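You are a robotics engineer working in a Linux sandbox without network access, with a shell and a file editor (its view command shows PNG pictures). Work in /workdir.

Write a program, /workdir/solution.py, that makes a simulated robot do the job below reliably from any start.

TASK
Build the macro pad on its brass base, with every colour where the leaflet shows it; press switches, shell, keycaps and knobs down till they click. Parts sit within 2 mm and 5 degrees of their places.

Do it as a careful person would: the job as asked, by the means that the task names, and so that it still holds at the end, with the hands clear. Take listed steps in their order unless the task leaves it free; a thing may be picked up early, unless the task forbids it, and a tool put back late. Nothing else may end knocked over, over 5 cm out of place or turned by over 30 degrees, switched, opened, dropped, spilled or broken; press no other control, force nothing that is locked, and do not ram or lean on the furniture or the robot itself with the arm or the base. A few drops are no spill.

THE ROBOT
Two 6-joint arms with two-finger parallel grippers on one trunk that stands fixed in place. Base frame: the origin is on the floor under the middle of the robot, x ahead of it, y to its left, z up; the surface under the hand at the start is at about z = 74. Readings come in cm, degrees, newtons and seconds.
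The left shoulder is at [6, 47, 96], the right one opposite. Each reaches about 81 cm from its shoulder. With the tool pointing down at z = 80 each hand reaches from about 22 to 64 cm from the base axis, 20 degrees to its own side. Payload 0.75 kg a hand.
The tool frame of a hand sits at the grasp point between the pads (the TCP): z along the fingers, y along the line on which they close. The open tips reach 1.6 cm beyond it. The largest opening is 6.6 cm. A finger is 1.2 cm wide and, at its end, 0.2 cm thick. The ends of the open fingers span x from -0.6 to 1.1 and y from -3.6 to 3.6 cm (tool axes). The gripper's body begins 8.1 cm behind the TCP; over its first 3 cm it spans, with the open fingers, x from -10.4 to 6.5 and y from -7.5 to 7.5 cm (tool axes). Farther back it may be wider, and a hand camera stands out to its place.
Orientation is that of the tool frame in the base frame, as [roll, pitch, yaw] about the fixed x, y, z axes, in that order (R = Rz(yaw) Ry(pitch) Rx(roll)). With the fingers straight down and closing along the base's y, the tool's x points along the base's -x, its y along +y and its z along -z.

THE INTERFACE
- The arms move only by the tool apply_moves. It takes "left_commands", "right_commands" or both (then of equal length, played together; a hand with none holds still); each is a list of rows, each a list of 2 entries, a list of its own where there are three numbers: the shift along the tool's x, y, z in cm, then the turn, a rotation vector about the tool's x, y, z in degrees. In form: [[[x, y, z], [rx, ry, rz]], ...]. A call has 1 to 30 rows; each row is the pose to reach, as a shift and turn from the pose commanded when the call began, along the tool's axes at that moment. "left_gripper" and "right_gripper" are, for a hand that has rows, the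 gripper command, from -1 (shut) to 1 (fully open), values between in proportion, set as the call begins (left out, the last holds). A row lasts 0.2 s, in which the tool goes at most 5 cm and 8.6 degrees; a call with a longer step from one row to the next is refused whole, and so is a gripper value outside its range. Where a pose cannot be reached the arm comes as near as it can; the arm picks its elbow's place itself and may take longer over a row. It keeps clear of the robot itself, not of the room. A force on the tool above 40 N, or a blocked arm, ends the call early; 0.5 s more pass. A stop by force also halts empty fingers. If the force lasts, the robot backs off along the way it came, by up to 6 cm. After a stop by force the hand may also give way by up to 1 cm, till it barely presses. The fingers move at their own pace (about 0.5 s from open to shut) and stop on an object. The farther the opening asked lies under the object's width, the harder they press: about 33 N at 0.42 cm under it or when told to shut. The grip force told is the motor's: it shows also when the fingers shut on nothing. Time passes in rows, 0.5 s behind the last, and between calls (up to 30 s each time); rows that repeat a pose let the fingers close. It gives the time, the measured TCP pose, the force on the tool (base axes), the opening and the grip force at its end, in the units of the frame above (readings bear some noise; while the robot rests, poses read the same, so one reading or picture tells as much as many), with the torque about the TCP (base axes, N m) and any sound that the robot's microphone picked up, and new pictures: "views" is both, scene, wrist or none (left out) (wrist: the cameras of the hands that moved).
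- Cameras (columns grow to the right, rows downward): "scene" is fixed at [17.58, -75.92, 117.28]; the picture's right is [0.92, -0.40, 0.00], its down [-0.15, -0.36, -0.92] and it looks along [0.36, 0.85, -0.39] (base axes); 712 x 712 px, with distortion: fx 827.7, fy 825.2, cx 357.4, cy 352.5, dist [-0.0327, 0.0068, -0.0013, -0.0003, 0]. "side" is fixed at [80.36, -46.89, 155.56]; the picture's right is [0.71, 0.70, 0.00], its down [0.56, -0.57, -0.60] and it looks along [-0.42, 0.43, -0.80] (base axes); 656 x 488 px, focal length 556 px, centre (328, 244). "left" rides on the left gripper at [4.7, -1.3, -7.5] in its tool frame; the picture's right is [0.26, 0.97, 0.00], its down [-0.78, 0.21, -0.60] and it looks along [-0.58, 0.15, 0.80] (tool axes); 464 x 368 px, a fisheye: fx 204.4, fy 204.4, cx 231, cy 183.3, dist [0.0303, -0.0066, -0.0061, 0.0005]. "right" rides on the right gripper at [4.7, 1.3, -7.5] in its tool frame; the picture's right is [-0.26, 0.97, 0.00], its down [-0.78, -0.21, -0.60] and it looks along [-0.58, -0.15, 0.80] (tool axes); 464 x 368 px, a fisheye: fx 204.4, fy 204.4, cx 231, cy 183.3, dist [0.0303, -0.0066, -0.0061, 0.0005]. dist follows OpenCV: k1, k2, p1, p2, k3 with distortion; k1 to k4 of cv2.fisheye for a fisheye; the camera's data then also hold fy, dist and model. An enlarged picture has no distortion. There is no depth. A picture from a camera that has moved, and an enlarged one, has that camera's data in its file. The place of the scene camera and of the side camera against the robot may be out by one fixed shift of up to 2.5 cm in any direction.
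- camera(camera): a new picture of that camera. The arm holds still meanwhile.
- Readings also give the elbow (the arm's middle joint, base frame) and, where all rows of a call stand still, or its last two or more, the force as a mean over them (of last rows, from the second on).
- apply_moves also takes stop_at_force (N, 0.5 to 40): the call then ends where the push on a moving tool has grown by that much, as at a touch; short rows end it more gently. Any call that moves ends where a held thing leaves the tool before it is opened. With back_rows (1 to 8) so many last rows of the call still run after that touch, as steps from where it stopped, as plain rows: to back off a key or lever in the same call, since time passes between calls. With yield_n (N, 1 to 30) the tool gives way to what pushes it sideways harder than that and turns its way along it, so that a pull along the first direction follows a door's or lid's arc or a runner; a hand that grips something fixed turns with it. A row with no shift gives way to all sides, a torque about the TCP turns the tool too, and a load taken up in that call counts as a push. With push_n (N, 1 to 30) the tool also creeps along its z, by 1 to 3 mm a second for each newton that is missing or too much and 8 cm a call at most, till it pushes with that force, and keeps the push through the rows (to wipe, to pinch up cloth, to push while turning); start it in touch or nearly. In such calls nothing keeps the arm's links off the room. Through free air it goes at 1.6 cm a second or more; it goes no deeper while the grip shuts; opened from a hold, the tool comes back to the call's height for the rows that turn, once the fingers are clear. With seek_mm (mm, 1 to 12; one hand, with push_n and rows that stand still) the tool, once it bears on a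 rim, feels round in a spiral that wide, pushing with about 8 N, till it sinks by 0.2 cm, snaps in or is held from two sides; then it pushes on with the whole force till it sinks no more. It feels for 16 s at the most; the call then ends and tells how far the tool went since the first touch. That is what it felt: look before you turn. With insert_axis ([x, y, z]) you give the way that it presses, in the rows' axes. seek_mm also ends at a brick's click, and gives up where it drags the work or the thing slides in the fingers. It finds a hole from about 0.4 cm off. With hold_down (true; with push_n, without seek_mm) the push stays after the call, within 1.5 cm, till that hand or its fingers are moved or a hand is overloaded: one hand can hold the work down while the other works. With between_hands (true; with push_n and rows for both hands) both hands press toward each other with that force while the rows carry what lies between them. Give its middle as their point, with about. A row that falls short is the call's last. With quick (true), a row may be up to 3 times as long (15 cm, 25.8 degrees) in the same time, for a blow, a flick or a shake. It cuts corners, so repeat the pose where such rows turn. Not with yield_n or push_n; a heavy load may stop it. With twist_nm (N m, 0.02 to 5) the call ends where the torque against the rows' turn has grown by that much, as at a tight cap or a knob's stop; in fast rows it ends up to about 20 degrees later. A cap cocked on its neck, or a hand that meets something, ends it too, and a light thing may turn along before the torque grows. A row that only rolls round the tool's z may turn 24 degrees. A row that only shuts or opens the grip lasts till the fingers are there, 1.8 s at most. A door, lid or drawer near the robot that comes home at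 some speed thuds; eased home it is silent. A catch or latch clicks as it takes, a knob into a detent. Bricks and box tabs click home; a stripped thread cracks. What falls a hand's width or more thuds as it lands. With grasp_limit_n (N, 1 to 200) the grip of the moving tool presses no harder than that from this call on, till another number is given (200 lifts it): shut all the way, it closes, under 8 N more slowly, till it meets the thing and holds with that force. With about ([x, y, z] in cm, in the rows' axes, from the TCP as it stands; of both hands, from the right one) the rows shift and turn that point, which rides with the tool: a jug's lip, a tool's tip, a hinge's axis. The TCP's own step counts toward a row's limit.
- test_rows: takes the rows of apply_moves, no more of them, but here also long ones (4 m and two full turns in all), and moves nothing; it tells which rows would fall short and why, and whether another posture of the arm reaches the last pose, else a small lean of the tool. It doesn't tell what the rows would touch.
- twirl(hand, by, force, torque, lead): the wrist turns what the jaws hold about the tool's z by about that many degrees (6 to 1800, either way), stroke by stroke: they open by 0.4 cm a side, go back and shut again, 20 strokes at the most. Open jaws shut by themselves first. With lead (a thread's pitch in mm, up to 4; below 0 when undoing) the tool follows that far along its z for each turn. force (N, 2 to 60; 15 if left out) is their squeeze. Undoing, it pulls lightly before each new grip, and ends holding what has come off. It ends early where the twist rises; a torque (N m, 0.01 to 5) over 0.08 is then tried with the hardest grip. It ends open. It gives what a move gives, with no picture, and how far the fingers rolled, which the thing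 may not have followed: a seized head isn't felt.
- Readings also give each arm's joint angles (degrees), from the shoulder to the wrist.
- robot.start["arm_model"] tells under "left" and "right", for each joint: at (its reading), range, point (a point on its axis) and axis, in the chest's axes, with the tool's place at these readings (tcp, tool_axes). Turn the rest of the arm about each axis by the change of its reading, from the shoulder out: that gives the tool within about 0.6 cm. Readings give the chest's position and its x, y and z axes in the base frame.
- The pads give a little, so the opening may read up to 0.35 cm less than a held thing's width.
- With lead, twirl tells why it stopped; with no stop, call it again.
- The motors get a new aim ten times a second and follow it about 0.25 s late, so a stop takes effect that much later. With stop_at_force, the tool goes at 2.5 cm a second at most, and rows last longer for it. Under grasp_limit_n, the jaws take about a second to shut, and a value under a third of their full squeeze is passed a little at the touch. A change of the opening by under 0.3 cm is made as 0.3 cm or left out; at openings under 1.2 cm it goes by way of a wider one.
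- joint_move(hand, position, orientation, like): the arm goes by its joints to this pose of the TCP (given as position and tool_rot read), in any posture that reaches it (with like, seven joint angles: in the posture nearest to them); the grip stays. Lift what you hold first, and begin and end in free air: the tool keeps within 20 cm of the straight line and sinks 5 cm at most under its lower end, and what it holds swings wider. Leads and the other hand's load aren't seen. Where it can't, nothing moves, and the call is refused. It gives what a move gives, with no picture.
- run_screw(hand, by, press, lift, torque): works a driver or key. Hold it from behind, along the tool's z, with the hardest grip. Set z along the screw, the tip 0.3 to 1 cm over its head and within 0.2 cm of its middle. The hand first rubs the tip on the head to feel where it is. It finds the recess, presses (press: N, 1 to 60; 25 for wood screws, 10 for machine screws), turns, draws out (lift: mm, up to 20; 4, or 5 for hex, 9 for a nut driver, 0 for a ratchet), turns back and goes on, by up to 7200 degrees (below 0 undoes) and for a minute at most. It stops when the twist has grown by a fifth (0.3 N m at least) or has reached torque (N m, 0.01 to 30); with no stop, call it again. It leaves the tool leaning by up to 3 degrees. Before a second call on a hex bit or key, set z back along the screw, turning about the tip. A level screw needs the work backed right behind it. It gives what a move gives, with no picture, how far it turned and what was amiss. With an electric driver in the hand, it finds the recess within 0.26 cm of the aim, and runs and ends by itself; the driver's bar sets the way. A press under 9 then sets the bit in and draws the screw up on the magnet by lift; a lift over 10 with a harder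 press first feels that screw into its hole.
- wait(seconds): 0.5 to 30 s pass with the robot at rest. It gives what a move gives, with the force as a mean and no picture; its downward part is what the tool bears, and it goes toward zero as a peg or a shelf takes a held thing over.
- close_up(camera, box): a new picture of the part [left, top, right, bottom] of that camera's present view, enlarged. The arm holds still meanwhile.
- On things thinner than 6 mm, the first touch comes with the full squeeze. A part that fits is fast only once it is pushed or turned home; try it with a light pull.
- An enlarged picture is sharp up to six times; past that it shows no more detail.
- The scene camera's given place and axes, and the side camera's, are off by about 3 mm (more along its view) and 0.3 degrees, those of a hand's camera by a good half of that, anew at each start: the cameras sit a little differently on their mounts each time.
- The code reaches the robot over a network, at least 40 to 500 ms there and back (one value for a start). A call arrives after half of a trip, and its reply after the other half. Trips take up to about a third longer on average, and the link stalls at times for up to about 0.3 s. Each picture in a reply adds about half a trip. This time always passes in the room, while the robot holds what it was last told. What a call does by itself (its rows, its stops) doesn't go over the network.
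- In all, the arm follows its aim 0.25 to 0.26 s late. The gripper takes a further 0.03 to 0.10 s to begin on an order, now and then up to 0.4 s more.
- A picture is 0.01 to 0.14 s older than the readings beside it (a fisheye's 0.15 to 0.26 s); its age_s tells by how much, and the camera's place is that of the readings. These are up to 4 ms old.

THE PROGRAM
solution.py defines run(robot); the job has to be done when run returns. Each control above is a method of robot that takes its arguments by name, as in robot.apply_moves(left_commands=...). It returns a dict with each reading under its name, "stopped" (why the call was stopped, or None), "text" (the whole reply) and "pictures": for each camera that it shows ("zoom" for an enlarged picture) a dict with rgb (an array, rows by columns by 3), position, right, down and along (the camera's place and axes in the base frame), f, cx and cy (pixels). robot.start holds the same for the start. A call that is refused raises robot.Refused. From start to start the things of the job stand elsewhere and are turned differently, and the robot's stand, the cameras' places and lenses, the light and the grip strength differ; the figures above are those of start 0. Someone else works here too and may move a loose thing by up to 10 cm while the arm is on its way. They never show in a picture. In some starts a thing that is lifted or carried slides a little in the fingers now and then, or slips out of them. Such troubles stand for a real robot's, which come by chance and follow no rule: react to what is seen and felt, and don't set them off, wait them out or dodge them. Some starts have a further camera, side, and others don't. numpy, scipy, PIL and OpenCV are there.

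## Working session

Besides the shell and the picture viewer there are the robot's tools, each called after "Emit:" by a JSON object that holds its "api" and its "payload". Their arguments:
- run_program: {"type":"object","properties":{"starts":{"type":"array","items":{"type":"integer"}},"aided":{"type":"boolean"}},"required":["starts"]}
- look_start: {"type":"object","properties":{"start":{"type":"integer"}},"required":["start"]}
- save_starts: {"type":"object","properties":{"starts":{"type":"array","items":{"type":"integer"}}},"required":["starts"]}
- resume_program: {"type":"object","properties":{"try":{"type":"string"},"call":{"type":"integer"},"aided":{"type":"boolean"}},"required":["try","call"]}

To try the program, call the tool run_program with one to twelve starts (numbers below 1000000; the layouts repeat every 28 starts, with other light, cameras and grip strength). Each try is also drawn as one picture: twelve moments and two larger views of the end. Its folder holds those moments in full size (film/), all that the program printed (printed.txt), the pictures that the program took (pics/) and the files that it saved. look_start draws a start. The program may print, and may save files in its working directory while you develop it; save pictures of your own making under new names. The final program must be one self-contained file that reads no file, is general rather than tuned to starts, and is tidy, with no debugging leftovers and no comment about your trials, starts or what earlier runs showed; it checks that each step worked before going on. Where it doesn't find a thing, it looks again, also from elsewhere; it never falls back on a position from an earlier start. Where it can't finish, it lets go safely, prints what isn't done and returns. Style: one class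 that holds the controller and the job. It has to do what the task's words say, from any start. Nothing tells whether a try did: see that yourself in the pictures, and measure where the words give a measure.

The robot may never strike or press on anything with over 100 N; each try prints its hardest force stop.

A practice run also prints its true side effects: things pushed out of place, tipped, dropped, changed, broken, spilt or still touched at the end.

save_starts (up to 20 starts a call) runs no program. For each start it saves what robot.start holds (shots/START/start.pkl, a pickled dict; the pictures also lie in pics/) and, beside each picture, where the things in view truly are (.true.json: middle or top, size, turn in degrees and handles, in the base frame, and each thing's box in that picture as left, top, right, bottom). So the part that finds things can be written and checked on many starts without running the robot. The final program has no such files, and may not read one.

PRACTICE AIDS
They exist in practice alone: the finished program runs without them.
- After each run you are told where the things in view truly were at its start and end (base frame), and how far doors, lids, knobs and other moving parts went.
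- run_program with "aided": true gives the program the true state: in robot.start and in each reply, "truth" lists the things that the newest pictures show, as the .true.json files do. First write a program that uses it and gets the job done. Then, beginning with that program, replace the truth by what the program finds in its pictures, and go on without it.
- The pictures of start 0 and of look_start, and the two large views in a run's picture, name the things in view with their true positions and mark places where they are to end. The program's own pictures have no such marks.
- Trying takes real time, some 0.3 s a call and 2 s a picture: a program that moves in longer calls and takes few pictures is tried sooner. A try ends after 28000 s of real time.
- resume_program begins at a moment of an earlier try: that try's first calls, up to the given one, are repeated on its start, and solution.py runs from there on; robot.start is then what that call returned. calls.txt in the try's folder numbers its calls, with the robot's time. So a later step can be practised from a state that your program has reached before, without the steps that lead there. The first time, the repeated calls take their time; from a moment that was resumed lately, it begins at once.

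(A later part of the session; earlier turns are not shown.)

```bash
cd /workdir && cat src/00_head.py src/10_geometry.py src/20_parts.py
```

```text
"""Builds the macro pad on its brass base."""
from types import SimpleNamespace

import cv2
import numpy as np
from scipy.spatial import ConvexHull
from scipy.spatial.transform import Rotation

PIXEL_CENTRE = 0.5

# ---------------------------------------------------------------- frames

def frame(p=(0, 0, 0), turn=(0, 0, 0)):
    """Rigid transform from a place (cm) and a rotation vector (degrees)."""
    T = np.eye(4)
    T[:3, :3] = Rotation.from_rotvec(turn, degrees=True).as_matrix()
    T[:3, 3] = p
    return T


def inv(T):
    out = np.eye(4)
    out[:3, :3] = T[:3, :3].T
    out[:3, 3] = -T[:3, :3].T @ T[:3, 3]
    return out


def apply(T, points):
    return np.asarray(points, float) @ T[:3, :3].T + T[:3, 3]


def turn_of(T):
    return Rotation.from_matrix(T[:3, :3]).as_rotvec(degrees=True)


def yaw_of(T):
    return np.degrees(np.arctan2(T[1, 0], T[0, 0]))


def tilt_of(T):
    return np.degrees(np.arccos(np.clip(T[2, 2], -1, 1)))


def wrap(angle):
    return (angle + 180) % 360 - 180


def shifted(T, by):
    return frame(by) @ T


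def levelled(T, z):
    return frame((*T[:2, 3], z), (0, 0, yaw_of(T)))


def apart(a, b):
    """Distance between two places, seen from above."""
    return np.hypot(a[0] - b[0], a[1] - b[1])


def unit(v):
    return v / (np.linalg.norm(v, axis=-1, keepdims=True) + 1e-12)


# ---------------------------------------------------------------- shapes
# A shape is a set of convex solids, which hide what lies behind them, and of
# points along its edges. An edge point is a row of: place, direction, the
# normals of the two faces that meet there, 1 for a crease or 0 for an edge
# that shows in outline only, and the length of edge that the point stands for.

def shape(*pieces):
    return SimpleNamespace(edges=np.vstack([np.zeros((0, 14))] + [p.edges for p in pieces]),
                           solids=[s for p in pieces for s in p.solids])


def edge_points(a, b, n1, n2, crease, step):
    length = np.linalg.norm(b - a)
    if length < 1e-4:
        return np.zeros((0, 14))
    n = max(1, int(np.ceil(length / step - 0.013)))
    places = a + np.outer((np.arange(n) + 0.5) / n, b - a)
    return np.hstack([places, np.tile(np.r_[(b - a) / length, n1, n2, crease, length / n], (n, 1))])


def solid(points):
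    points = np.asarray(points, float)
    planes = np.unique(np.round(ConvexHull(points).equations, 4), axis=0)
    middle = (points.min(0) + points.max(0)) / 2
    hull = SimpleNamespace(planes=planes, middle=middle, radius=np.linalg.norm(points - middle, axis=1).max())
    return SimpleNamespace(edges=np.zeros((0, 14)), solids=[hull])


def block(xs, ys, zs):
    return solid([(x, y, z) for x in xs for y in ys for z in zs])


def outline(z, hx, hy, r, at=(0, 0)):
    """Corners of a rounded rectangle; with r = hx = hy it is a circle."""
    angles = np.radians(np.linspace(0, 90, 7))
    quarters = [np.c_[sx * (hx - r) + r * np.cos(angles + k * np.pi / 2),
                      sy * (hy - r) + r * np.sin(angles + k * np.pi / 2)]
                for k, (sx, sy) in enumerate([(1, 1), (-1, 1), (-1, -1), (1, -1)])]
    flat = np.vstack(quarters) + at
    return np.c_[flat, np.full(len(flat), z)]


def body(rings, creases, sharp=0, step=0.1, hides=True):
    """Convex body through anticlockwise rings of corners, from the lowest ring to the highest."""
    rings = np.array(rings, float)
    rings = rings[:, np.linalg.norm(np.roll(rings, -1, 1) - rings, axis=2).max(0) > 1e-4]
    ahead = np.roll(rings, -1, 1)
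    sides = unit(np.cross(ahead[1:] - rings[:-1], rings[1:] - ahead[:-1]))
    cap = np.tile([0, 0, 1.0], (1, rings.shape[1], 1))
    faces = np.concatenate([-cap, sides, cap])
    rows = []
    for k, crease in enumerate(creases):
        for i in range(rings.shape[1]):
            rows.append(edge_points(rings[k, i], ahead[k, i], faces[k, i], faces[k + 1, i], crease, step))
            if k:
                rows.append(edge_points(rings[k - 1, i], rings[k, i], faces[k, i - 1], faces[k, i], sharp, step))
    return SimpleNamespace(edges=np.vstack(rows), solids=solid(rings.reshape(-1, 3)).solids if hides else [])


def loft(levels, at=(0, 0), step=0.1, hides=True):
    """Convex body through level outlines, each (z, half x, half y, corner radius, crease)."""
    return body([outline(*level[:4], at) for level in levels], [level[4] for level in levels], 0, step, hides)


def slab(z0, z1, hx, hy, r, at=(0, 0), step=0.1, foot=1, hides=True):
    return loft([(z0, hx, hy, r, foot), (z1, hx, hy, r, 1)], at, step, hides)


def drawn(corners, step=0.1):
    """Closed line on a face that looks up: the rim of a hole or a printed mark."""
    corners, up = np.asarray(corners, float), np.array([0, 0, 1.0])
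    rows = [edge_points(a, b, up, up, 1, step) for a, b in zip(corners, np.roll(corners, -1, 0))]
    return SimpleNamespace(edges=np.vstack(rows), solids=[])


def moved(form, T):
    edges = form.edges.copy()
    edges[:, :3] = apply(T, edges[:, :3])
    for k in (3, 6, 9):
        edges[:, k:k + 3] = edges[:, k:k + 3] @ T[:3, :3].T
    return SimpleNamespace(edges=edges, solids=[
        SimpleNamespace(planes=s.planes @ inv(T), middle=apply(T, s.middle), radius=s.radius) for s in form.solids])


def grown(form, by):
    """The solids of a shape, each made larger all round."""
    return SimpleNamespace(edges=form.edges, solids=[
        SimpleNamespace(planes=s.planes - (0, 0, 0, by), middle=s.middle, radius=s.radius + 2 * by) for s in form.solids])


def hidden(form, eye, points):
    """Which points the solids of a shape hide from an eye, all in the shape's frame."""
    out = np.zeros(len(points), bool)
    rays = points - eye
    length = np.linalg.norm(rays, axis=1)
    rays = rays / length[:, None]
    for s in form.solids:
        reach = s.middle - eye
        near = np.flatnonzero(~out & (reach @ reach - (rays @ reach) ** 2 < s.radius ** 2))
        if len(near):
            slope = rays[near] @ s.planes[:, :3].T
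            cross = -(s.planes[:, :3] @ eye + s.planes[:, 3] + 0.006) / np.where(np.abs(slope) < 1e-9, 1e-9, slope)
            enter = np.where(slope < 0, cross, 0).max(1)
            leave = np.minimum(np.where(slope >= 0, cross, np.inf).min(1), length[near])
            out[near[enter < leave]] = True
    return out


def clearance(form, points):
    """About how far the nearest of the points lies outside the solids of a shape."""
    return min((points @ s.planes[:, :3].T + s.planes[:, 3]).max(1).min() for s in form.solids)


def doubt_of(shift, turn):
    """Covariance of a pose that may be off by about these amounts (cm, degrees) along and about its own axes."""
    return np.diag(np.r_[np.broadcast_to(shift, 3), np.broadcast_to(turn, 3)] ** 2.0)


def lever(T):
    """How a small shift and turn of a frame that stands at T show in the frame around it."""
    out = np.zeros((6, 6))
    out[:3, :3] = out[3:, 3:] = T[:3, :3]
    out[:3, 3:] = np.radians(np.cross(np.eye(3), T[:3, 3])) @ T[:3, :3]
    return out


def change_of(T):
    return np.r_[T[:3, 3], turn_of(T)]


# ---------------------------------------------------------------- the hand and the parts

def finger_shape(opening):
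    """Both fingers in the tool frame: two wedges, and blocks for their knuckles."""
    pieces = []
    for side in (1, -1):
        rings = []
        for z, x0, x1, y0, y1 in ((-3.48, -1.92, 1.84, 0.5, 2.41), (1.52, -0.11, 0.88, 0.007, 0.195)):
            ya, yb = sorted([side * (opening / 2 + y0), side * (opening / 2 + y1)])
            rings.append([(x0, ya, z), (x1, ya, z), (x1, yb, z), (x0, yb, z)])
        pieces.append(body(rings, [0, 1], sharp=1))
        knuckle = ((0.6, -3.2), (2.0, -3.2), (3.2, -4.9), (3.3, -6.3), (2.3, -7.3), (0.6, -7.3))
        pieces.append(solid([(x, side * (opening / 2 + y), z) for x, z in knuckle for y in (0.48, 2.7)]))
        pieces.append(block((-3.2, 2.0), (side * (opening / 2 + 0.48), side * (opening / 2 + 2.7)), (-8, -3.4)))
    return shape(*pieces, block((-10.4, 2.0), (-7.5, 7.5), (-11, -7.9)))



# A part's own frame has z up from its underside. On the pad, x runs from the keys to the knobs.
PITCH = 1.905
SLOTS = [-6.4 + PITCH * k for k in range(5)]
SHAFTS = [3.9, 6.7]
PINS = [(-8.0, -1.2), (8.0, -1.2)]
FINE = 0.05


def ring(z, r, at=(0, 0), step=0.1):
    return drawn(outline(z, r, r, r, at), step)


def post(levels, at=(0, 0), step=0.1):
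    """Round body through levels of (z, radius, crease)."""
    return loft([(z, r, r, r, crease) for z, r, crease in levels], at, step)


def fourfold(z, corners):
    """Printed mark made of a quarter's corners, repeated round the middle."""
    turns = [(1, 0), (0, 1), (-1, 0), (0, -1)]
    return drawn([(c * x - s * y, s * x + c * y, z) for c, s in turns for x, y in corners], FINE)


def base_shape():
    posts = [(x, y) for x in (-8, 8) for y in (-1.2, 1.2)] + [(0, -1.4), (0, 1.4)]
    return shape(loft([(0.16, 9.1, 2.6, 0.45, 1), (1.04, 9.1, 2.6, 0.45, 0), (1.09, 9.05, 2.55, 0.4, 1)]),
                 *[post([(1.09, 0.41, 1), (1.5, 0.41, 1)], at) for at in posts],
                 *[post([(1.5, 0.19, 0), (1.97, 0.19, 0), (2.3, 0.04, 0)], at) for at in PINS])


def board_shape():
    return shape(slab(0, 0.16, 8.6, 2.1, 0.3, foot=0),
                 *[ring(0.16, r, at) for at in PINS for r in (0.22, 0.373)],
                 *[ring(0.16, 0.22, (x, 0)) for x in SLOTS],
                 *[slab(0.16, 0.76, 0.58, 0.58, 0.02, (x, 0)) for x in SHAFTS],
                 *[post([(0.76, 0.305, 0), (2.17, 0.305, 0), (2.35, 0.2, 1)], (x, 0)) for x in SHAFTS])


def plate_shape():
    return shape(slab(0.35, 0.5, 8.6, 2.1, 0.3, foot=0), block((-8.5, 8.5), (-2, 2), (0.02, 0.35)),
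                 *[ring(0.5, 0.22, at) for at in PINS],
                 *[drawn(outline(0.5, 0.71, 0.71, 0.01, (x, 0))) for x in SLOTS + SHAFTS])


def shell_shape():
    return shape(slab(0, 1.6, 9.1, 2.6, 0.45), drawn(outline(1.6, 4.81, 1.02, 0.02, (SLOTS[2], 0))),
                 *[ring(1.6, 0.44, (x, 0)) for x in SHAFTS])


def switch_shape():
    return shape(post([(-0.3, 0.112, 1), (-0.19, 0.18, 0), (0, 0.18, 1)], step=FINE),
                 loft([(0, 0.6, 0.6, 0.05, 1), (0.2, 0.69, 0.69, 0.05, 0), (0.5, 0.69, 0.69, 0.05, 0)], step=FINE),
                 slab(0.5, 0.61, 0.78, 0.78, 0.02, step=FINE),
                 loft([(0.61, 0.697, 0.697, 0.09, 1), (1.125, 0.643, 0.643, 0.11, 1), (1.18, 0.53, 0.53, 0.06, 0)],
                      step=FINE),
                 slab(1.18, 1.52, 0.194, 0.056, 0.01, step=FINE, foot=0),
                 slab(1.18, 1.52, 0.056, 0.194, 0.01, step=FINE, foot=0),
                 drawn(outline(1.18, 0.331, 0.331, 0.01), FINE))


def keycap_shape(colour):
    top = 1.175
    mark = {"red": ring(top, 0.35, step=FINE),
            "yellow": fourfold(top, [(0.46, 0), (0.11, 0.11)]),
            "green": fourfold(top, [(0.41, -0.1), (0.41, 0.1), (0.1, 0.1)]),
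            "blue": fourfold(top, [(0.41, 0)]),
            "grey": fourfold(top, [(0.295, 0.295)])}[colour]
    levels = [(0, 0.904, 0.904, 0.08, 1), (0.522, 0.884, 0.884, 0.09, 0), (1.1, 0.755, 0.755, 0.21, 0),
              (top, 0.653, 0.653, 0.17, 0)]
    hollow = moved(shape(drawn(outline(0, 0.775, 0.775, 0.06), FINE), ring(-0.12, 0.288, step=FINE)), DOWN)
    return shape(loft(levels, step=FINE, hides=False), mark, hollow,
                 solid(np.vstack([outline(max(z, 0.12), hx, hy, r) for z, hx, hy, r, _ in levels])))


def knob_shape():
    return shape(post([(0, 0.942, 1), (1.4, 0.942, 1), (1.49, 0.851, 1)], step=FINE),
                 moved(ring(0, 0.302, step=FINE), DOWN))


def tray_shape(hx, hy, *rails):
    """A floor with a rim round it and rails on it."""
    rims = [block((s * hx, s * (hx - 0.3)), (-hy, hy), (0, 1.4)) for s in (1, -1)]
    rims += [block((-hx, hx), (s * hy, s * (hy - 0.3)), (0, 1.4)) for s in (1, -1)]
    return shape(slab(0, 1.4, hx, hy, 0.6, step=0.3, hides=False), block((-hx, hx), (-hy, hy), (0, 0.4)), *rims, *rails)


# Each colour as the logarithms of red and blue over green, and of its brightness over the table's.
TONES = {"teal": (-0.83, 0.01, -0.3), "orange": (0.53, -0.59, 0), "purple": (0.37, 0.68, -0.2), "pink": (0.43, 0.21, 0),
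         "white": (0, 0, 0.05), "red": (0.68, 0, 0), "yellow": (0.09, -0.79, 0.1), "green": (-0.53, -0.35, -0.2),
         "blue": (-0.24, 0.46, 0), "grey": (0, 0.03, -0.2), "gold": (0.13, -0.42, -0.1), "silver": (0, 0, -0.1),
         "brass": (0.24, -0.77, -0.15), "cream": (0.03, -0.03, 0.15), "black": (0, 0, -0.9)}

# half: half its length and width; corner: their radius; face: height of the outline that shows from above;
# rest: how high above the table it usually lies; period: the turn after which it looks the same;
# good: the least score that a fit of its shape must have; tips: height of the fingertips that hold it;
# squeeze: their force; seat: its height on the base; entry: how far above that it starts to mate;
# free: how near to its seat it must slide unforced; button: where a fingertip presses it till it clicks.
KINDS = {name: dict(zip("half corner face rest period good tips squeeze seat entry free button".split(), row))
         for name, *row in [
    ("base", (9.1, 2.6), 0.45, 1.0, 0.0, 360, 0.5, 0.5, 200, 0.0, 0.0, 0.0, None),
    ("case tray", (11.75, 12.75), 0.6, 1.2, 0.0, 180, 0.5, 0.75, 200, 0.0, 0.0, 0.0, None),
    ("key tray", (11.75, 8.75), 0.6, 1.2, 0.0, 180, 0.55, 0.75, 200, 0.0, 0.0, 0.0, None),
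    ("board", (8.6, 2.1), 0.3, 0.2, 1.2, 360, 0.55, -0.3, 200, 1.5, 0.9, 0.25, None),
    ("plate", (8.6, 2.1), 0.3, 0.5, 1.2, 360, 0.6, 0.05, 200, 1.66, 0.85, 0.2, None),
    ("switch", (0.78, 0.78), 0.1, 0.7, 1.2, 90, 0.3, 0.38, 15, 1.66, 0.8, 0.3, (0, 0, 1.52)),
    ("shell", (9.1, 2.6), 0.45, 1.5, 1.2, 360, 0.6, 0.65, 200, 1.1, 2.1, 0.45, (0, -1.8, 1.6)),
    ("keycap", (0.9, 0.9), 0.1, 0.5, 0.4, 90, 0.5, 0.22, 20, 2.76, 0.7, 0.25, (0, 0, 1.17)),
    ("knob", (0.95, 0.95), 0.95, 1.0, 0.4, 0, 0.42, 0.55, 200, 2.88, 1.0, 0.3, (0, 0, 1.5))]}


def things_of_the_job():
    """The base, the two trays, and then the parts in the leaflet's order, each at its place along the base."""
    switches = zip(("teal", "orange", "purple", "pink", "white"), SLOTS)
    keycaps = zip(("red", "yellow", "green", "blue", "grey"), SLOTS)
    rails = [slab(0.4, 1.2, 0.275, 11.8, 0.01, (x, 0), step=0.3, foot=0) for x in (-5, 5)]
    rows = [("brass", "base", base_shape(), 0),
            ("black", "case tray", tray_shape(11.75, 12.75, *rails), 0),
            ("black", "key tray", tray_shape(11.75, 8.75, block((-9.9, 9.9), (4.4, 5.6), (0, 1.2))), 0),
            ("green", "board", board_shape(), 0), ("silver", "plate", plate_shape(), 0),
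            *[(colour, "switch", switch_shape(), x) for colour, x in switches], ("cream", "shell", shell_shape(), 0),
            *[(colour, "keycap", keycap_shape(colour), x) for colour, x in keycaps],
            *[(colour, "knob", knob_shape(), x) for colour, x in zip(("gold", "silver"), SHAFTS)]]
    return [SimpleNamespace(name=f"{colour} {kind}", colour=colour, kind=kind, form=form, pose=None, known=False,
                            small=KINDS[kind]["half"][0] < 2, top=form.edges[:, 2].max(), home=None, clicked=False,
                            place=frame((x, 0, KINDS[kind]["seat"])), **KINDS[kind])
            for colour, kind, form, x in rows]
```

```bash
cd /workdir && cat src/30_vision.py src/35_arm.py
```

```text
# ---------------------------------------------------------------- pictures

def view_of(picture):
    """A picture with its camera's place and the colour slopes that edges are sought in."""
    T = np.eye(4)
    T[:3, :3] = Rotation.from_matrix(np.array([picture[k] for k in ("right", "down", "along")]).T).as_matrix()
    T[:3, 3] = picture["position"]
    rgb = np.ascontiguousarray(picture["rgb"], np.uint8)
    return SimpleNamespace(rgb=rgb, T=T, f=np.array([picture["f"], picture.get("fy", picture["f"])], float),
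                           c=np.array([picture["cx"], picture["cy"]], float) - PIXEL_CENTRE,
                           model=picture.get("model"), dist=picture.get("dist"), slopes=None)


def halved(view):
    rows, columns = (n // 2 for n in view.rgb.shape[:2])
    rgb = cv2.resize(view.rgb[:2 * rows, :2 * columns], (columns, rows), interpolation=cv2.INTER_AREA)
    return SimpleNamespace(**{**vars(view), "rgb": rgb, "f": view.f / 2, "c": (view.c - 0.5) / 2, "slopes": None})


def project(view, points):
    """Pixels of points given in the camera's own frame."""
    x, y, z = np.moveaxis(points, -1, 0)
    if view.model == "fisheye":
        rho = np.hypot(x, y) + 1e-9
        theta = np.arctan2(rho, z)
        scale = np.minimum(theta, 1.4)
        scale = theta * (1 + sum(k * scale ** (2 * i + 2) for i, k in enumerate(view.dist))) / rho
        x, y = x * scale, y * scale
    else:
        z = np.maximum(z, 1e-3)
        x, y = x / z, y / z
        if view.model == "radial":
            k1, k2, p1, p2, k3 = view.dist
            r = np.minimum(x * x + y * y, 1.0)
            s = 1 + k1 * r + k2 * r ** 2 + k3 * r ** 3
            x, y = x * s + 2 * p1 * x * y + p2 * (r + 2 * x * x), y * s + p1 * (r + 2 * y * y) + 2 * p2 * x * y
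    return np.stack([x, y], -1) * view.f + view.c


def in_picture(view, pixels, margin=4):
    rows, columns = view.rgb.shape[:2]
    inside = (pixels > margin).all(-1) & (pixels < np.array([columns, rows]) - 1 - margin).all(-1)
    if view.model == "fisheye":
        inside &= np.linalg.norm(pixels - view.c, axis=-1) < columns * 0.475
    return inside


def sample(image, pixels):
    pixels = pixels.astype(np.float32)
    return cv2.remap(image, pixels[..., 0], pixels[..., 1], cv2.INTER_LINEAR, borderMode=cv2.BORDER_REPLICATE)


def slopes_of(view):
    if view.slopes is None:
        light = cv2.GaussianBlur(view.rgb.astype(np.float32), (0, 0), 0.9)
        level = np.sqrt(light + 6)
        grey = level.mean(2, keepdims=True)
        level = grey + 1.6 * (level - grey)
        view.slopes = [cv2.Sobel(level, cv2.CV_32F, *d, ksize=3) / 8 for d in ((1, 0), (0, 1))]
    return view.slopes


def seen_edges(view, form, pose, others, gap=4.0):
    """Edge points of a shape that a view should show, about `gap` pixels apart.

    Gives their rows in form.edges, pixels, picture normals, how they move along
    these normals as the shape shifts and turns (cm, degrees), and their weights.
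    """
    to_camera = inv(view.T) @ pose
    eye = inv(to_camera)[:3, 3]
    e = form.edges
    look = unit(eye - e[:, :3])
    a, b = (look * e[:, 6:9]).sum(1), (look * e[:, 9:12]).sum(1)
    rows = np.flatnonzero((a * b < 0) | ((e[:, 12] > 0) & (np.minimum(a, b) > 0.05)))
    rows = rows[in_picture(view, project(view, apply(to_camera, e[rows, :3])))]
    places = e[rows, :3]
    pixels = project(view, apply(to_camera, places))
    shift = np.stack([project(view, apply(to_camera, places + 0.01 * d)) - pixels for d in np.eye(3)], -1) / 0.01
    along = np.einsum("nij,nj->ni", shift, e[rows, 3:6])
    length = np.linalg.norm(along, axis=1) * e[rows, 13]
    keep = np.diff(np.floor(np.cumsum(np.r_[0, length]) / gap)) > 0
    keep[keep] = ~hidden(form, eye, places[keep])
    for other, other_pose in others:
        T = inv(other_pose) @ pose
        keep[keep] = ~hidden(other, apply(T, eye), apply(T, places[keep]))
    normal = unit(along[keep])[:, ::-1] * [1, -1]
    move = np.einsum("ni,nij->nj", normal, shift[keep])
    move = np.hstack([move, np.radians(np.cross(places[keep], move))])
    return SimpleNamespace(rows=rows[keep], pixels=pixels[keep], normal=normal, move=move,
                           weight=np.clip(length[keep] / gap, 1, 2))


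def edge_peaks(view, points, reach, most=6):
    """The likeliest picture edges across each point: their offsets in pixels and strengths (0 to 1)."""
    offsets = np.arange(-reach - 1, reach + 2)
    along = points.normal[:, ::-1] * [-1, 1]
    line = points.pixels[:, None] + offsets[None, :, None] * points.normal[:, None]
    gx, gy = (sum(sample(g, line + k * along[:, None]) for k in (-1.5, 0, 1.5)) / 3 for g in slopes_of(view))
    nx, ny = points.normal[:, 0, None, None], points.normal[:, 1, None, None]
    across = np.sqrt(((gx * nx + gy * ny) ** 2).mean(2))
    askew = ((gx * ny - gy * nx) ** 2).mean(2)[:, 1:-1]
    left, mid, right = across[:, :-2], across[:, 1:-1], across[:, 2:]
    strength = (0.75 * mid ** 2 / (mid ** 2 + 0.13 ** 2) + 0.25 * mid / (mid + 0.6)) \
        * np.exp(-askew / (mid ** 2 + 1e-6) / 0.25) * ((mid > left) & (mid >= right))
    strength *= in_picture(view, line[:, 1:-1], 1)
    place = offsets[1:-1] + np.clip(0.5 * (right - left) / (2 * mid - left - right + 1e-9), -0.5, 0.5)
    best = np.argsort(-strength, 1)[:, :most]
    return np.take_along_axis(place, best, 1), np.take_along_axis(strength, best, 1)


def best_shift(move, weight, place, strength, root, rng):
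    """Small change of pose that lays most edge points on picture edges, by narrowing random search.

    The change is root @ u, with u expected to be about normal.
    """
    gain = move @ root
    spread = np.sqrt((gain ** 2).sum(1))
    reach = int(np.abs(place).max()) + 2
    grid = np.arange(-reach, reach + 0.25, 0.5, dtype=np.float32)
    gaps = (grid[None, None] - place[:, :, None].astype(np.float32)) ** 2
    first = np.arange(len(move)) * len(grid)
    pool = np.zeros((1, gain.shape[1]))
    blur = max(1.0, float(np.median(spread)) * 0.35)
    size = 1.2
    for level in range(9):
        table = (strength[:, :, None].astype(np.float32) * np.exp(gaps / (-2 * blur ** 2))).max(1)
        table[:, [0, -1]] = 0
        table = (table - table.mean(1, keepdims=True) * 0.5) * weight[:, None]
        count = 1500 if level == 0 else 500
        noise = rng.normal(size=(count, gain.shape[1]))
        if level:
            stiff = np.eye(gain.shape[1]) / size ** 2 + gain.T @ gain / (len(gain) * blur ** 2) * 3
            noise = noise @ np.linalg.cholesky(np.linalg.inv(stiff)).T
        tries = np.vstack([pool, pool[rng.integers(len(pool), size=count)] + noise * (1 if level else size)])
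        cell = np.clip(((tries @ gain.T + reach) * 2 + 0.5).astype(np.int32), 0, len(grid) - 1)
        score = table.ravel()[cell + first].sum(1) / weight.sum() - 0.004 * (tries ** 2).sum(1)
        pool = tries[np.argsort(-score)[:max(4, 40 - 6 * level)]]
        blur, size = max(1.0, blur * 0.7), size * 0.85
    return root @ pool[0]


def fit(views, form, pose, doubt, others=(), seed=0):
    """Pose of a shape that best lays its edges on those in the views.

    `doubt` is the covariance of the first guess, as a shift and turn in the shape's
    own frame. Gives the pose, its covariance, the share of the edge points that
    found an edge (`score`), and how many more did than would by chance (`evidence`).
    """
    rng, guess = np.random.default_rng(seed), pose
    root = np.linalg.cholesky(doubt)
    belief = np.linalg.inv(doubt)
    for narrow in (1.0, 0.3, 0.1, 0.0, 0.0):
        seen = [(v, seen_edges(v, form, pose, others)) for v in views]
        seen = [(v, s) for v, s in seen if len(s.rows)]
        if sum(len(s.rows) for _, s in seen) < 12:
            return SimpleNamespace(pose=guess, doubt=doubt, score=0.0, evidence=0.0)
        spreads = [narrow * np.median(np.linalg.norm(s.move @ root, axis=1)) for _, s in seen]
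        if 0 < narrow < 1 and max(spreads) < 1.5:
            continue
        for k, (view, points) in enumerate(seen):
            while spreads[k] > 20 and len(points.rows) > 30:
                view, spreads[k] = halved(view), spreads[k] / 2
                points = seen_edges(view, form, pose, others)
            seen[k] = view, points
        seen = [(v, s) for v, s in seen if len(s.rows)]
        move = np.vstack([s.move for _, s in seen])
        weight = np.concatenate([s.weight for _, s in seen])
        back = inv(pose) @ guess
        mean = np.r_[back[:3, 3], turn_of(back)]
        reach = int(np.clip(3 * max(spreads) + 4, 4, 64))
        peaks = [edge_peaks(v, s, reach, 9 if reach > 20 else 4) for v, s in seen]
        place, strength = (np.vstack(p) for p in zip(*peaks))
        change = np.zeros(6)
        if narrow:
            few = slice(None, None, 1 + len(move) // 300)
            change = best_shift(move[few], weight[few], place[few], strength[few], root * narrow, rng)
        for blur in (1.5, 1.2, 1.0, 0.8, 0.8, 0.8):
            miss = place - (move @ change)[:, None]
            like = strength * np.exp(-0.5 * (miss / blur) ** 2)
            share = like / (like.sum(1, keepdims=True) + 0.15)
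            pull = share.sum(1) * weight * min(1.0, 60 / weight.sum()) / 0.7 ** 2
            aim = (share * place).sum(1) / (share.sum(1) + 1e-9)
            info = belief + (move.T * pull) @ move
            change = np.linalg.solve(info, belief @ mean + move.T @ (pull * aim))
        pose = pose @ frame(change[:3], change[3:])
    found = (strength * np.exp(-0.5 * ((place - (move @ change)[:, None]) / 1.2) ** 2)).max(1)
    return SimpleNamespace(pose=pose, doubt=np.linalg.inv(info), score=found @ weight / weight.sum(),
                           evidence=(found - 0.25) @ weight)


def fit_anyhow(views, thing, middle, ray, others):
    """The best fit of a small thing that lies at any tilt and yaw, with its middle near a point of a line of sight."""
    doubt = doubt_of(0.25, 6)
    doubt[:3, :3] += 0.3 * np.outer(unit(ray), unit(ray))
    fits = []
    for tilt in np.linspace(0, 180, 8):
        for yaw in range(0, 360 if tilt % 180 else thing.period or 1, 18):
            pose = frame(middle, (0, 0, yaw)) @ frame(turn=(0, tilt, 0)) @ frame((0, 0, -thing.top / 2))
            own = lever(inv(pose) @ frame(middle))
            fits.append(fit(views, thing.form, pose, own @ doubt @ own.T, others))
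    return max(fits, key=lambda found: found.evidence)


def tone_of(rgb):
    light = np.log(rgb.astype(np.float32) + 12)
    return np.stack([light[..., 0] - light[..., 1], light[..., 2] - light[..., 1], light.max(-1)], -1)


def likeness(tone, colour):
    """How nearly tones, measured against the table's, match a colour (0 to 1)."""
    want = np.array(TONES[colour])
    hue = ((tone[..., :2] - want[:2]) ** 2).sum(-1) / (0.13 + 0.25 * np.hypot(*want[:2])) ** 2
    return np.exp(-0.5 * (hue + ((tone[..., 2] - want[2]) / 0.45) ** 2))


def shown(view, points, others):
    """Pixels of points in the room, and which of them the view shows."""
    pixels = project(view, apply(inv(view.T), points))
    seen = in_picture(view, pixels, 2)
    for form, pose in others:
        seen[seen] = ~hidden(form, apply(inv(pose), view.T[:3, 3]), apply(inv(pose), points[seen]))
    return pixels, seen


def level_grid(middle, reach, cell):
    steps = np.arange(-int(reach / cell), int(reach / cell) + 1) * cell
    return np.stack(np.meshgrid(steps, steps, [0]), -1)[:, :, 0] + middle


def table_tone(view, middle, others):
    """Tone of the bare table round a point: most of what lies there is grey, and the table is the lighter part."""
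    pixels, seen = shown(view, level_grid(middle, 22, 0.5), others)
    tone = tone_of(sample(view.rgb, pixels)[seen])
    return np.r_[np.median(tone[:, :2], 0), np.percentile(tone[:, 2], 75)]


def sightings(view, thing, middle, white, others, most=4, within=18):
    """Scores and level poses of the likeliest places of a thing round a point of the table, by outline and colour."""
    size = np.hypot(*thing.half)
    cell = np.clip(size / 35, 0.13, 0.35)
    grid = level_grid(middle + (0, 0, thing.rest + thing.face), within + size, cell)
    pixels, seen = shown(view, grid, others)
    plan = sample(cv2.GaussianBlur(view.rgb.astype(np.float32), (0, 0), 0.3 + 2 * cell), pixels)
    seen = cv2.erode(seen.astype(np.float32), np.ones((5, 5)))
    gx, gy = (cv2.Sobel(np.sqrt(plan + 6), cv2.CV_32F, *d, ksize=3) / 8 for d in ((1, 0), (0, 1)))
    power = (gx ** 2 + gy ** 2).mean(2) + 0.25 ** 2
    layers = [seen * layer for layer in ((gx ** 2 - gy ** 2).mean(2) / power, (2 * gx * gy).mean(2) / power,
                                         likeness(tone_of(plan) - white, thing.colour))]
    rim = drawn(outline(0, *thing.half, thing.corner), cell / 2).edges
    reach = int(size / cell) + 3
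    best, yaws = np.zeros(seen.shape), np.zeros(seen.shape)
    for yaw in np.arange(0, min(max(thing.period, 1), 180), np.degrees(2 * cell / size)):
        turn = frame(turn=(0, 0, yaw))
        cells = np.round(apply(turn, rim[:, :3])[:, :2] / cell).astype(np.int32) + reach
        twice = 2 * (np.arctan2(rim[:, 4], rim[:, 3]) + np.radians(yaw + 90))
        masks = np.zeros((3, 2 * reach + 1, 2 * reach + 1), np.float32)
        np.add.at(masks[0], (cells[:, 1], cells[:, 0]), np.cos(twice) / len(rim))
        np.add.at(masks[1], (cells[:, 1], cells[:, 0]), np.sin(twice) / len(rim))
        cv2.fillConvexPoly(masks[2], cv2.convexHull(cells), 1)
        masks[2] /= masks[2].sum()
        across, aslant, colour = (cv2.filter2D(layer.astype(np.float32), -1, mask, borderType=cv2.BORDER_CONSTANT)
                                  for layer, mask in zip(layers, masks))
        score = cv2.GaussianBlur(across + aslant, (0, 0), 0.7) * colour
        yaws[score > best] = yaw
        best = np.maximum(best, score)
    found = []
    while len(found) < most and best.max() > max([0.1] + [score / 2.5 for score, _ in found]):
        k = np.unravel_index(best.argmax(), best.shape)
        found.append((best[k], frame(grid[k] - (0, 0, thing.face), (0, 0, yaws[k]))))
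        best[np.linalg.norm(grid - grid[k], axis=2) < 1.5 * min(thing.half)] = 0
    return found


def colour_seen(views, thing, pose, white, others, colours):
    """Which of some colours a thing has, judged where it doesn't glare."""
    pixels = []
    for view in views:
        mask = np.zeros(view.rgb.shape[:2], np.uint8)
        rim = seen_edges(view, thing.form, pose, others).pixels
        if len(rim) > 2:
            cv2.fillConvexPoly(mask, cv2.convexHull(rim.astype(np.int32)), 1)
            pixels.append(view.rgb[cv2.erode(mask, np.ones((7, 7))) > 0])
    pixels = np.vstack(pixels)
    weight = np.where(pixels.max(1) < 235, 1, 0.05)
    hue = (weight @ tone_of(pixels) / (weight.sum() + 1e-9) - white)[:2]
    return min(colours, key=lambda colour: np.linalg.norm(hue - 0.8 * np.array(TONES[colour][:2])))
# ---------------------------------------------------------------- arms

JOINTS = [0, 1, 3, 4, 5, 6]
DOWN = frame(turn=(180, 0, 0))


def tool_of(reading, hand):
    T = frame(reading[hand + "_position"])
    T[:3, :3] = Rotation.from_euler("xyz", reading[hand + "_tool_rot"], degrees=True).as_matrix()
    return T


def upright(p, yaw):
    """Tool pointing down at p, with its x axis (the camera's side) at that yaw."""
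    return frame(p, (0, 0, yaw)) @ DOWN


def chain_of(start, hand):
    model = start["arm_model"][hand]
    chest = np.array(start["chest position"])
    tool = frame(chest + model["tcp"])
    tool[:3, :3] = Rotation.from_matrix(np.array(model["tool_axes"]).T).as_matrix()
    at, limits, points, axes = (np.array(model[key], float)[JOINTS] for key in ("at", "range", "point", "axis"))
    axes = unit(axes)
    return SimpleNamespace(at=at, limits=limits, points=points + chest, axes=axes, tool=tool,
                           skews=np.cross(np.eye(3), axes[:, None]))


def forward(chain, joints):
    """Tool pose, and how it shifts (cm) and turns (degrees) for a degree of each joint."""
    T, axes, points = np.eye(4), [], []
    for axis, point, skew, angle in zip(chain.axes, chain.points, chain.skews, np.radians(joints - chain.at)):
        axes.append(T[:3, :3] @ axis)
        points.append(apply(T, point))
        link = np.eye(4)
        link[:3, :3] += np.sin(angle) * skew + (1 - np.cos(angle)) * skew @ skew
        link[:3, 3] = point - link[:3, :3] @ point
        T = T @ link
    T = T @ chain.tool
    return T, np.hstack([np.radians(np.cross(axes, T[:3, 3] - points)), axes]).T


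def gap(T, goal):
    """Shift and turn from one pose to another, in the base's axes."""
    return np.r_[goal[:3, 3] - T[:3, 3], turn_of(goal @ inv(T))]


def backward(chain, goal, joints):
    """Joint angles near the given ones that reach a pose, or None."""
    for _ in range(25):
        T, rates = forward(chain, joints)
        miss = gap(T, goal)
        if np.abs(miss).max() < 1e-4:
            return joints
        step = np.linalg.solve(rates.T @ rates + 1e-7 * np.eye(6), rates.T @ miss)
        joints = joints + step * min(1.0, 20 / np.abs(step).max())
    return None


def step_without(joint, rates, miss):
    """The step of all joints but one that best makes up a miss."""
    return np.insert(np.linalg.lstsq(np.delete(rates, joint, 1), miss, rcond=None)[0], joint, 0)


def between(T, goal, share):
    way = gap(T, goal) * share
    out = frame(turn=way[3:]) @ T
    out[:3, 3] = T[:3, 3] + way[:3]
    return out


def steps_for(T, goal, length, angle):
    way = gap(T, goal)
    return int(np.ceil(max(np.linalg.norm(way[:3]) / length, np.linalg.norm(way[3:]) / angle, 0.5)))
```

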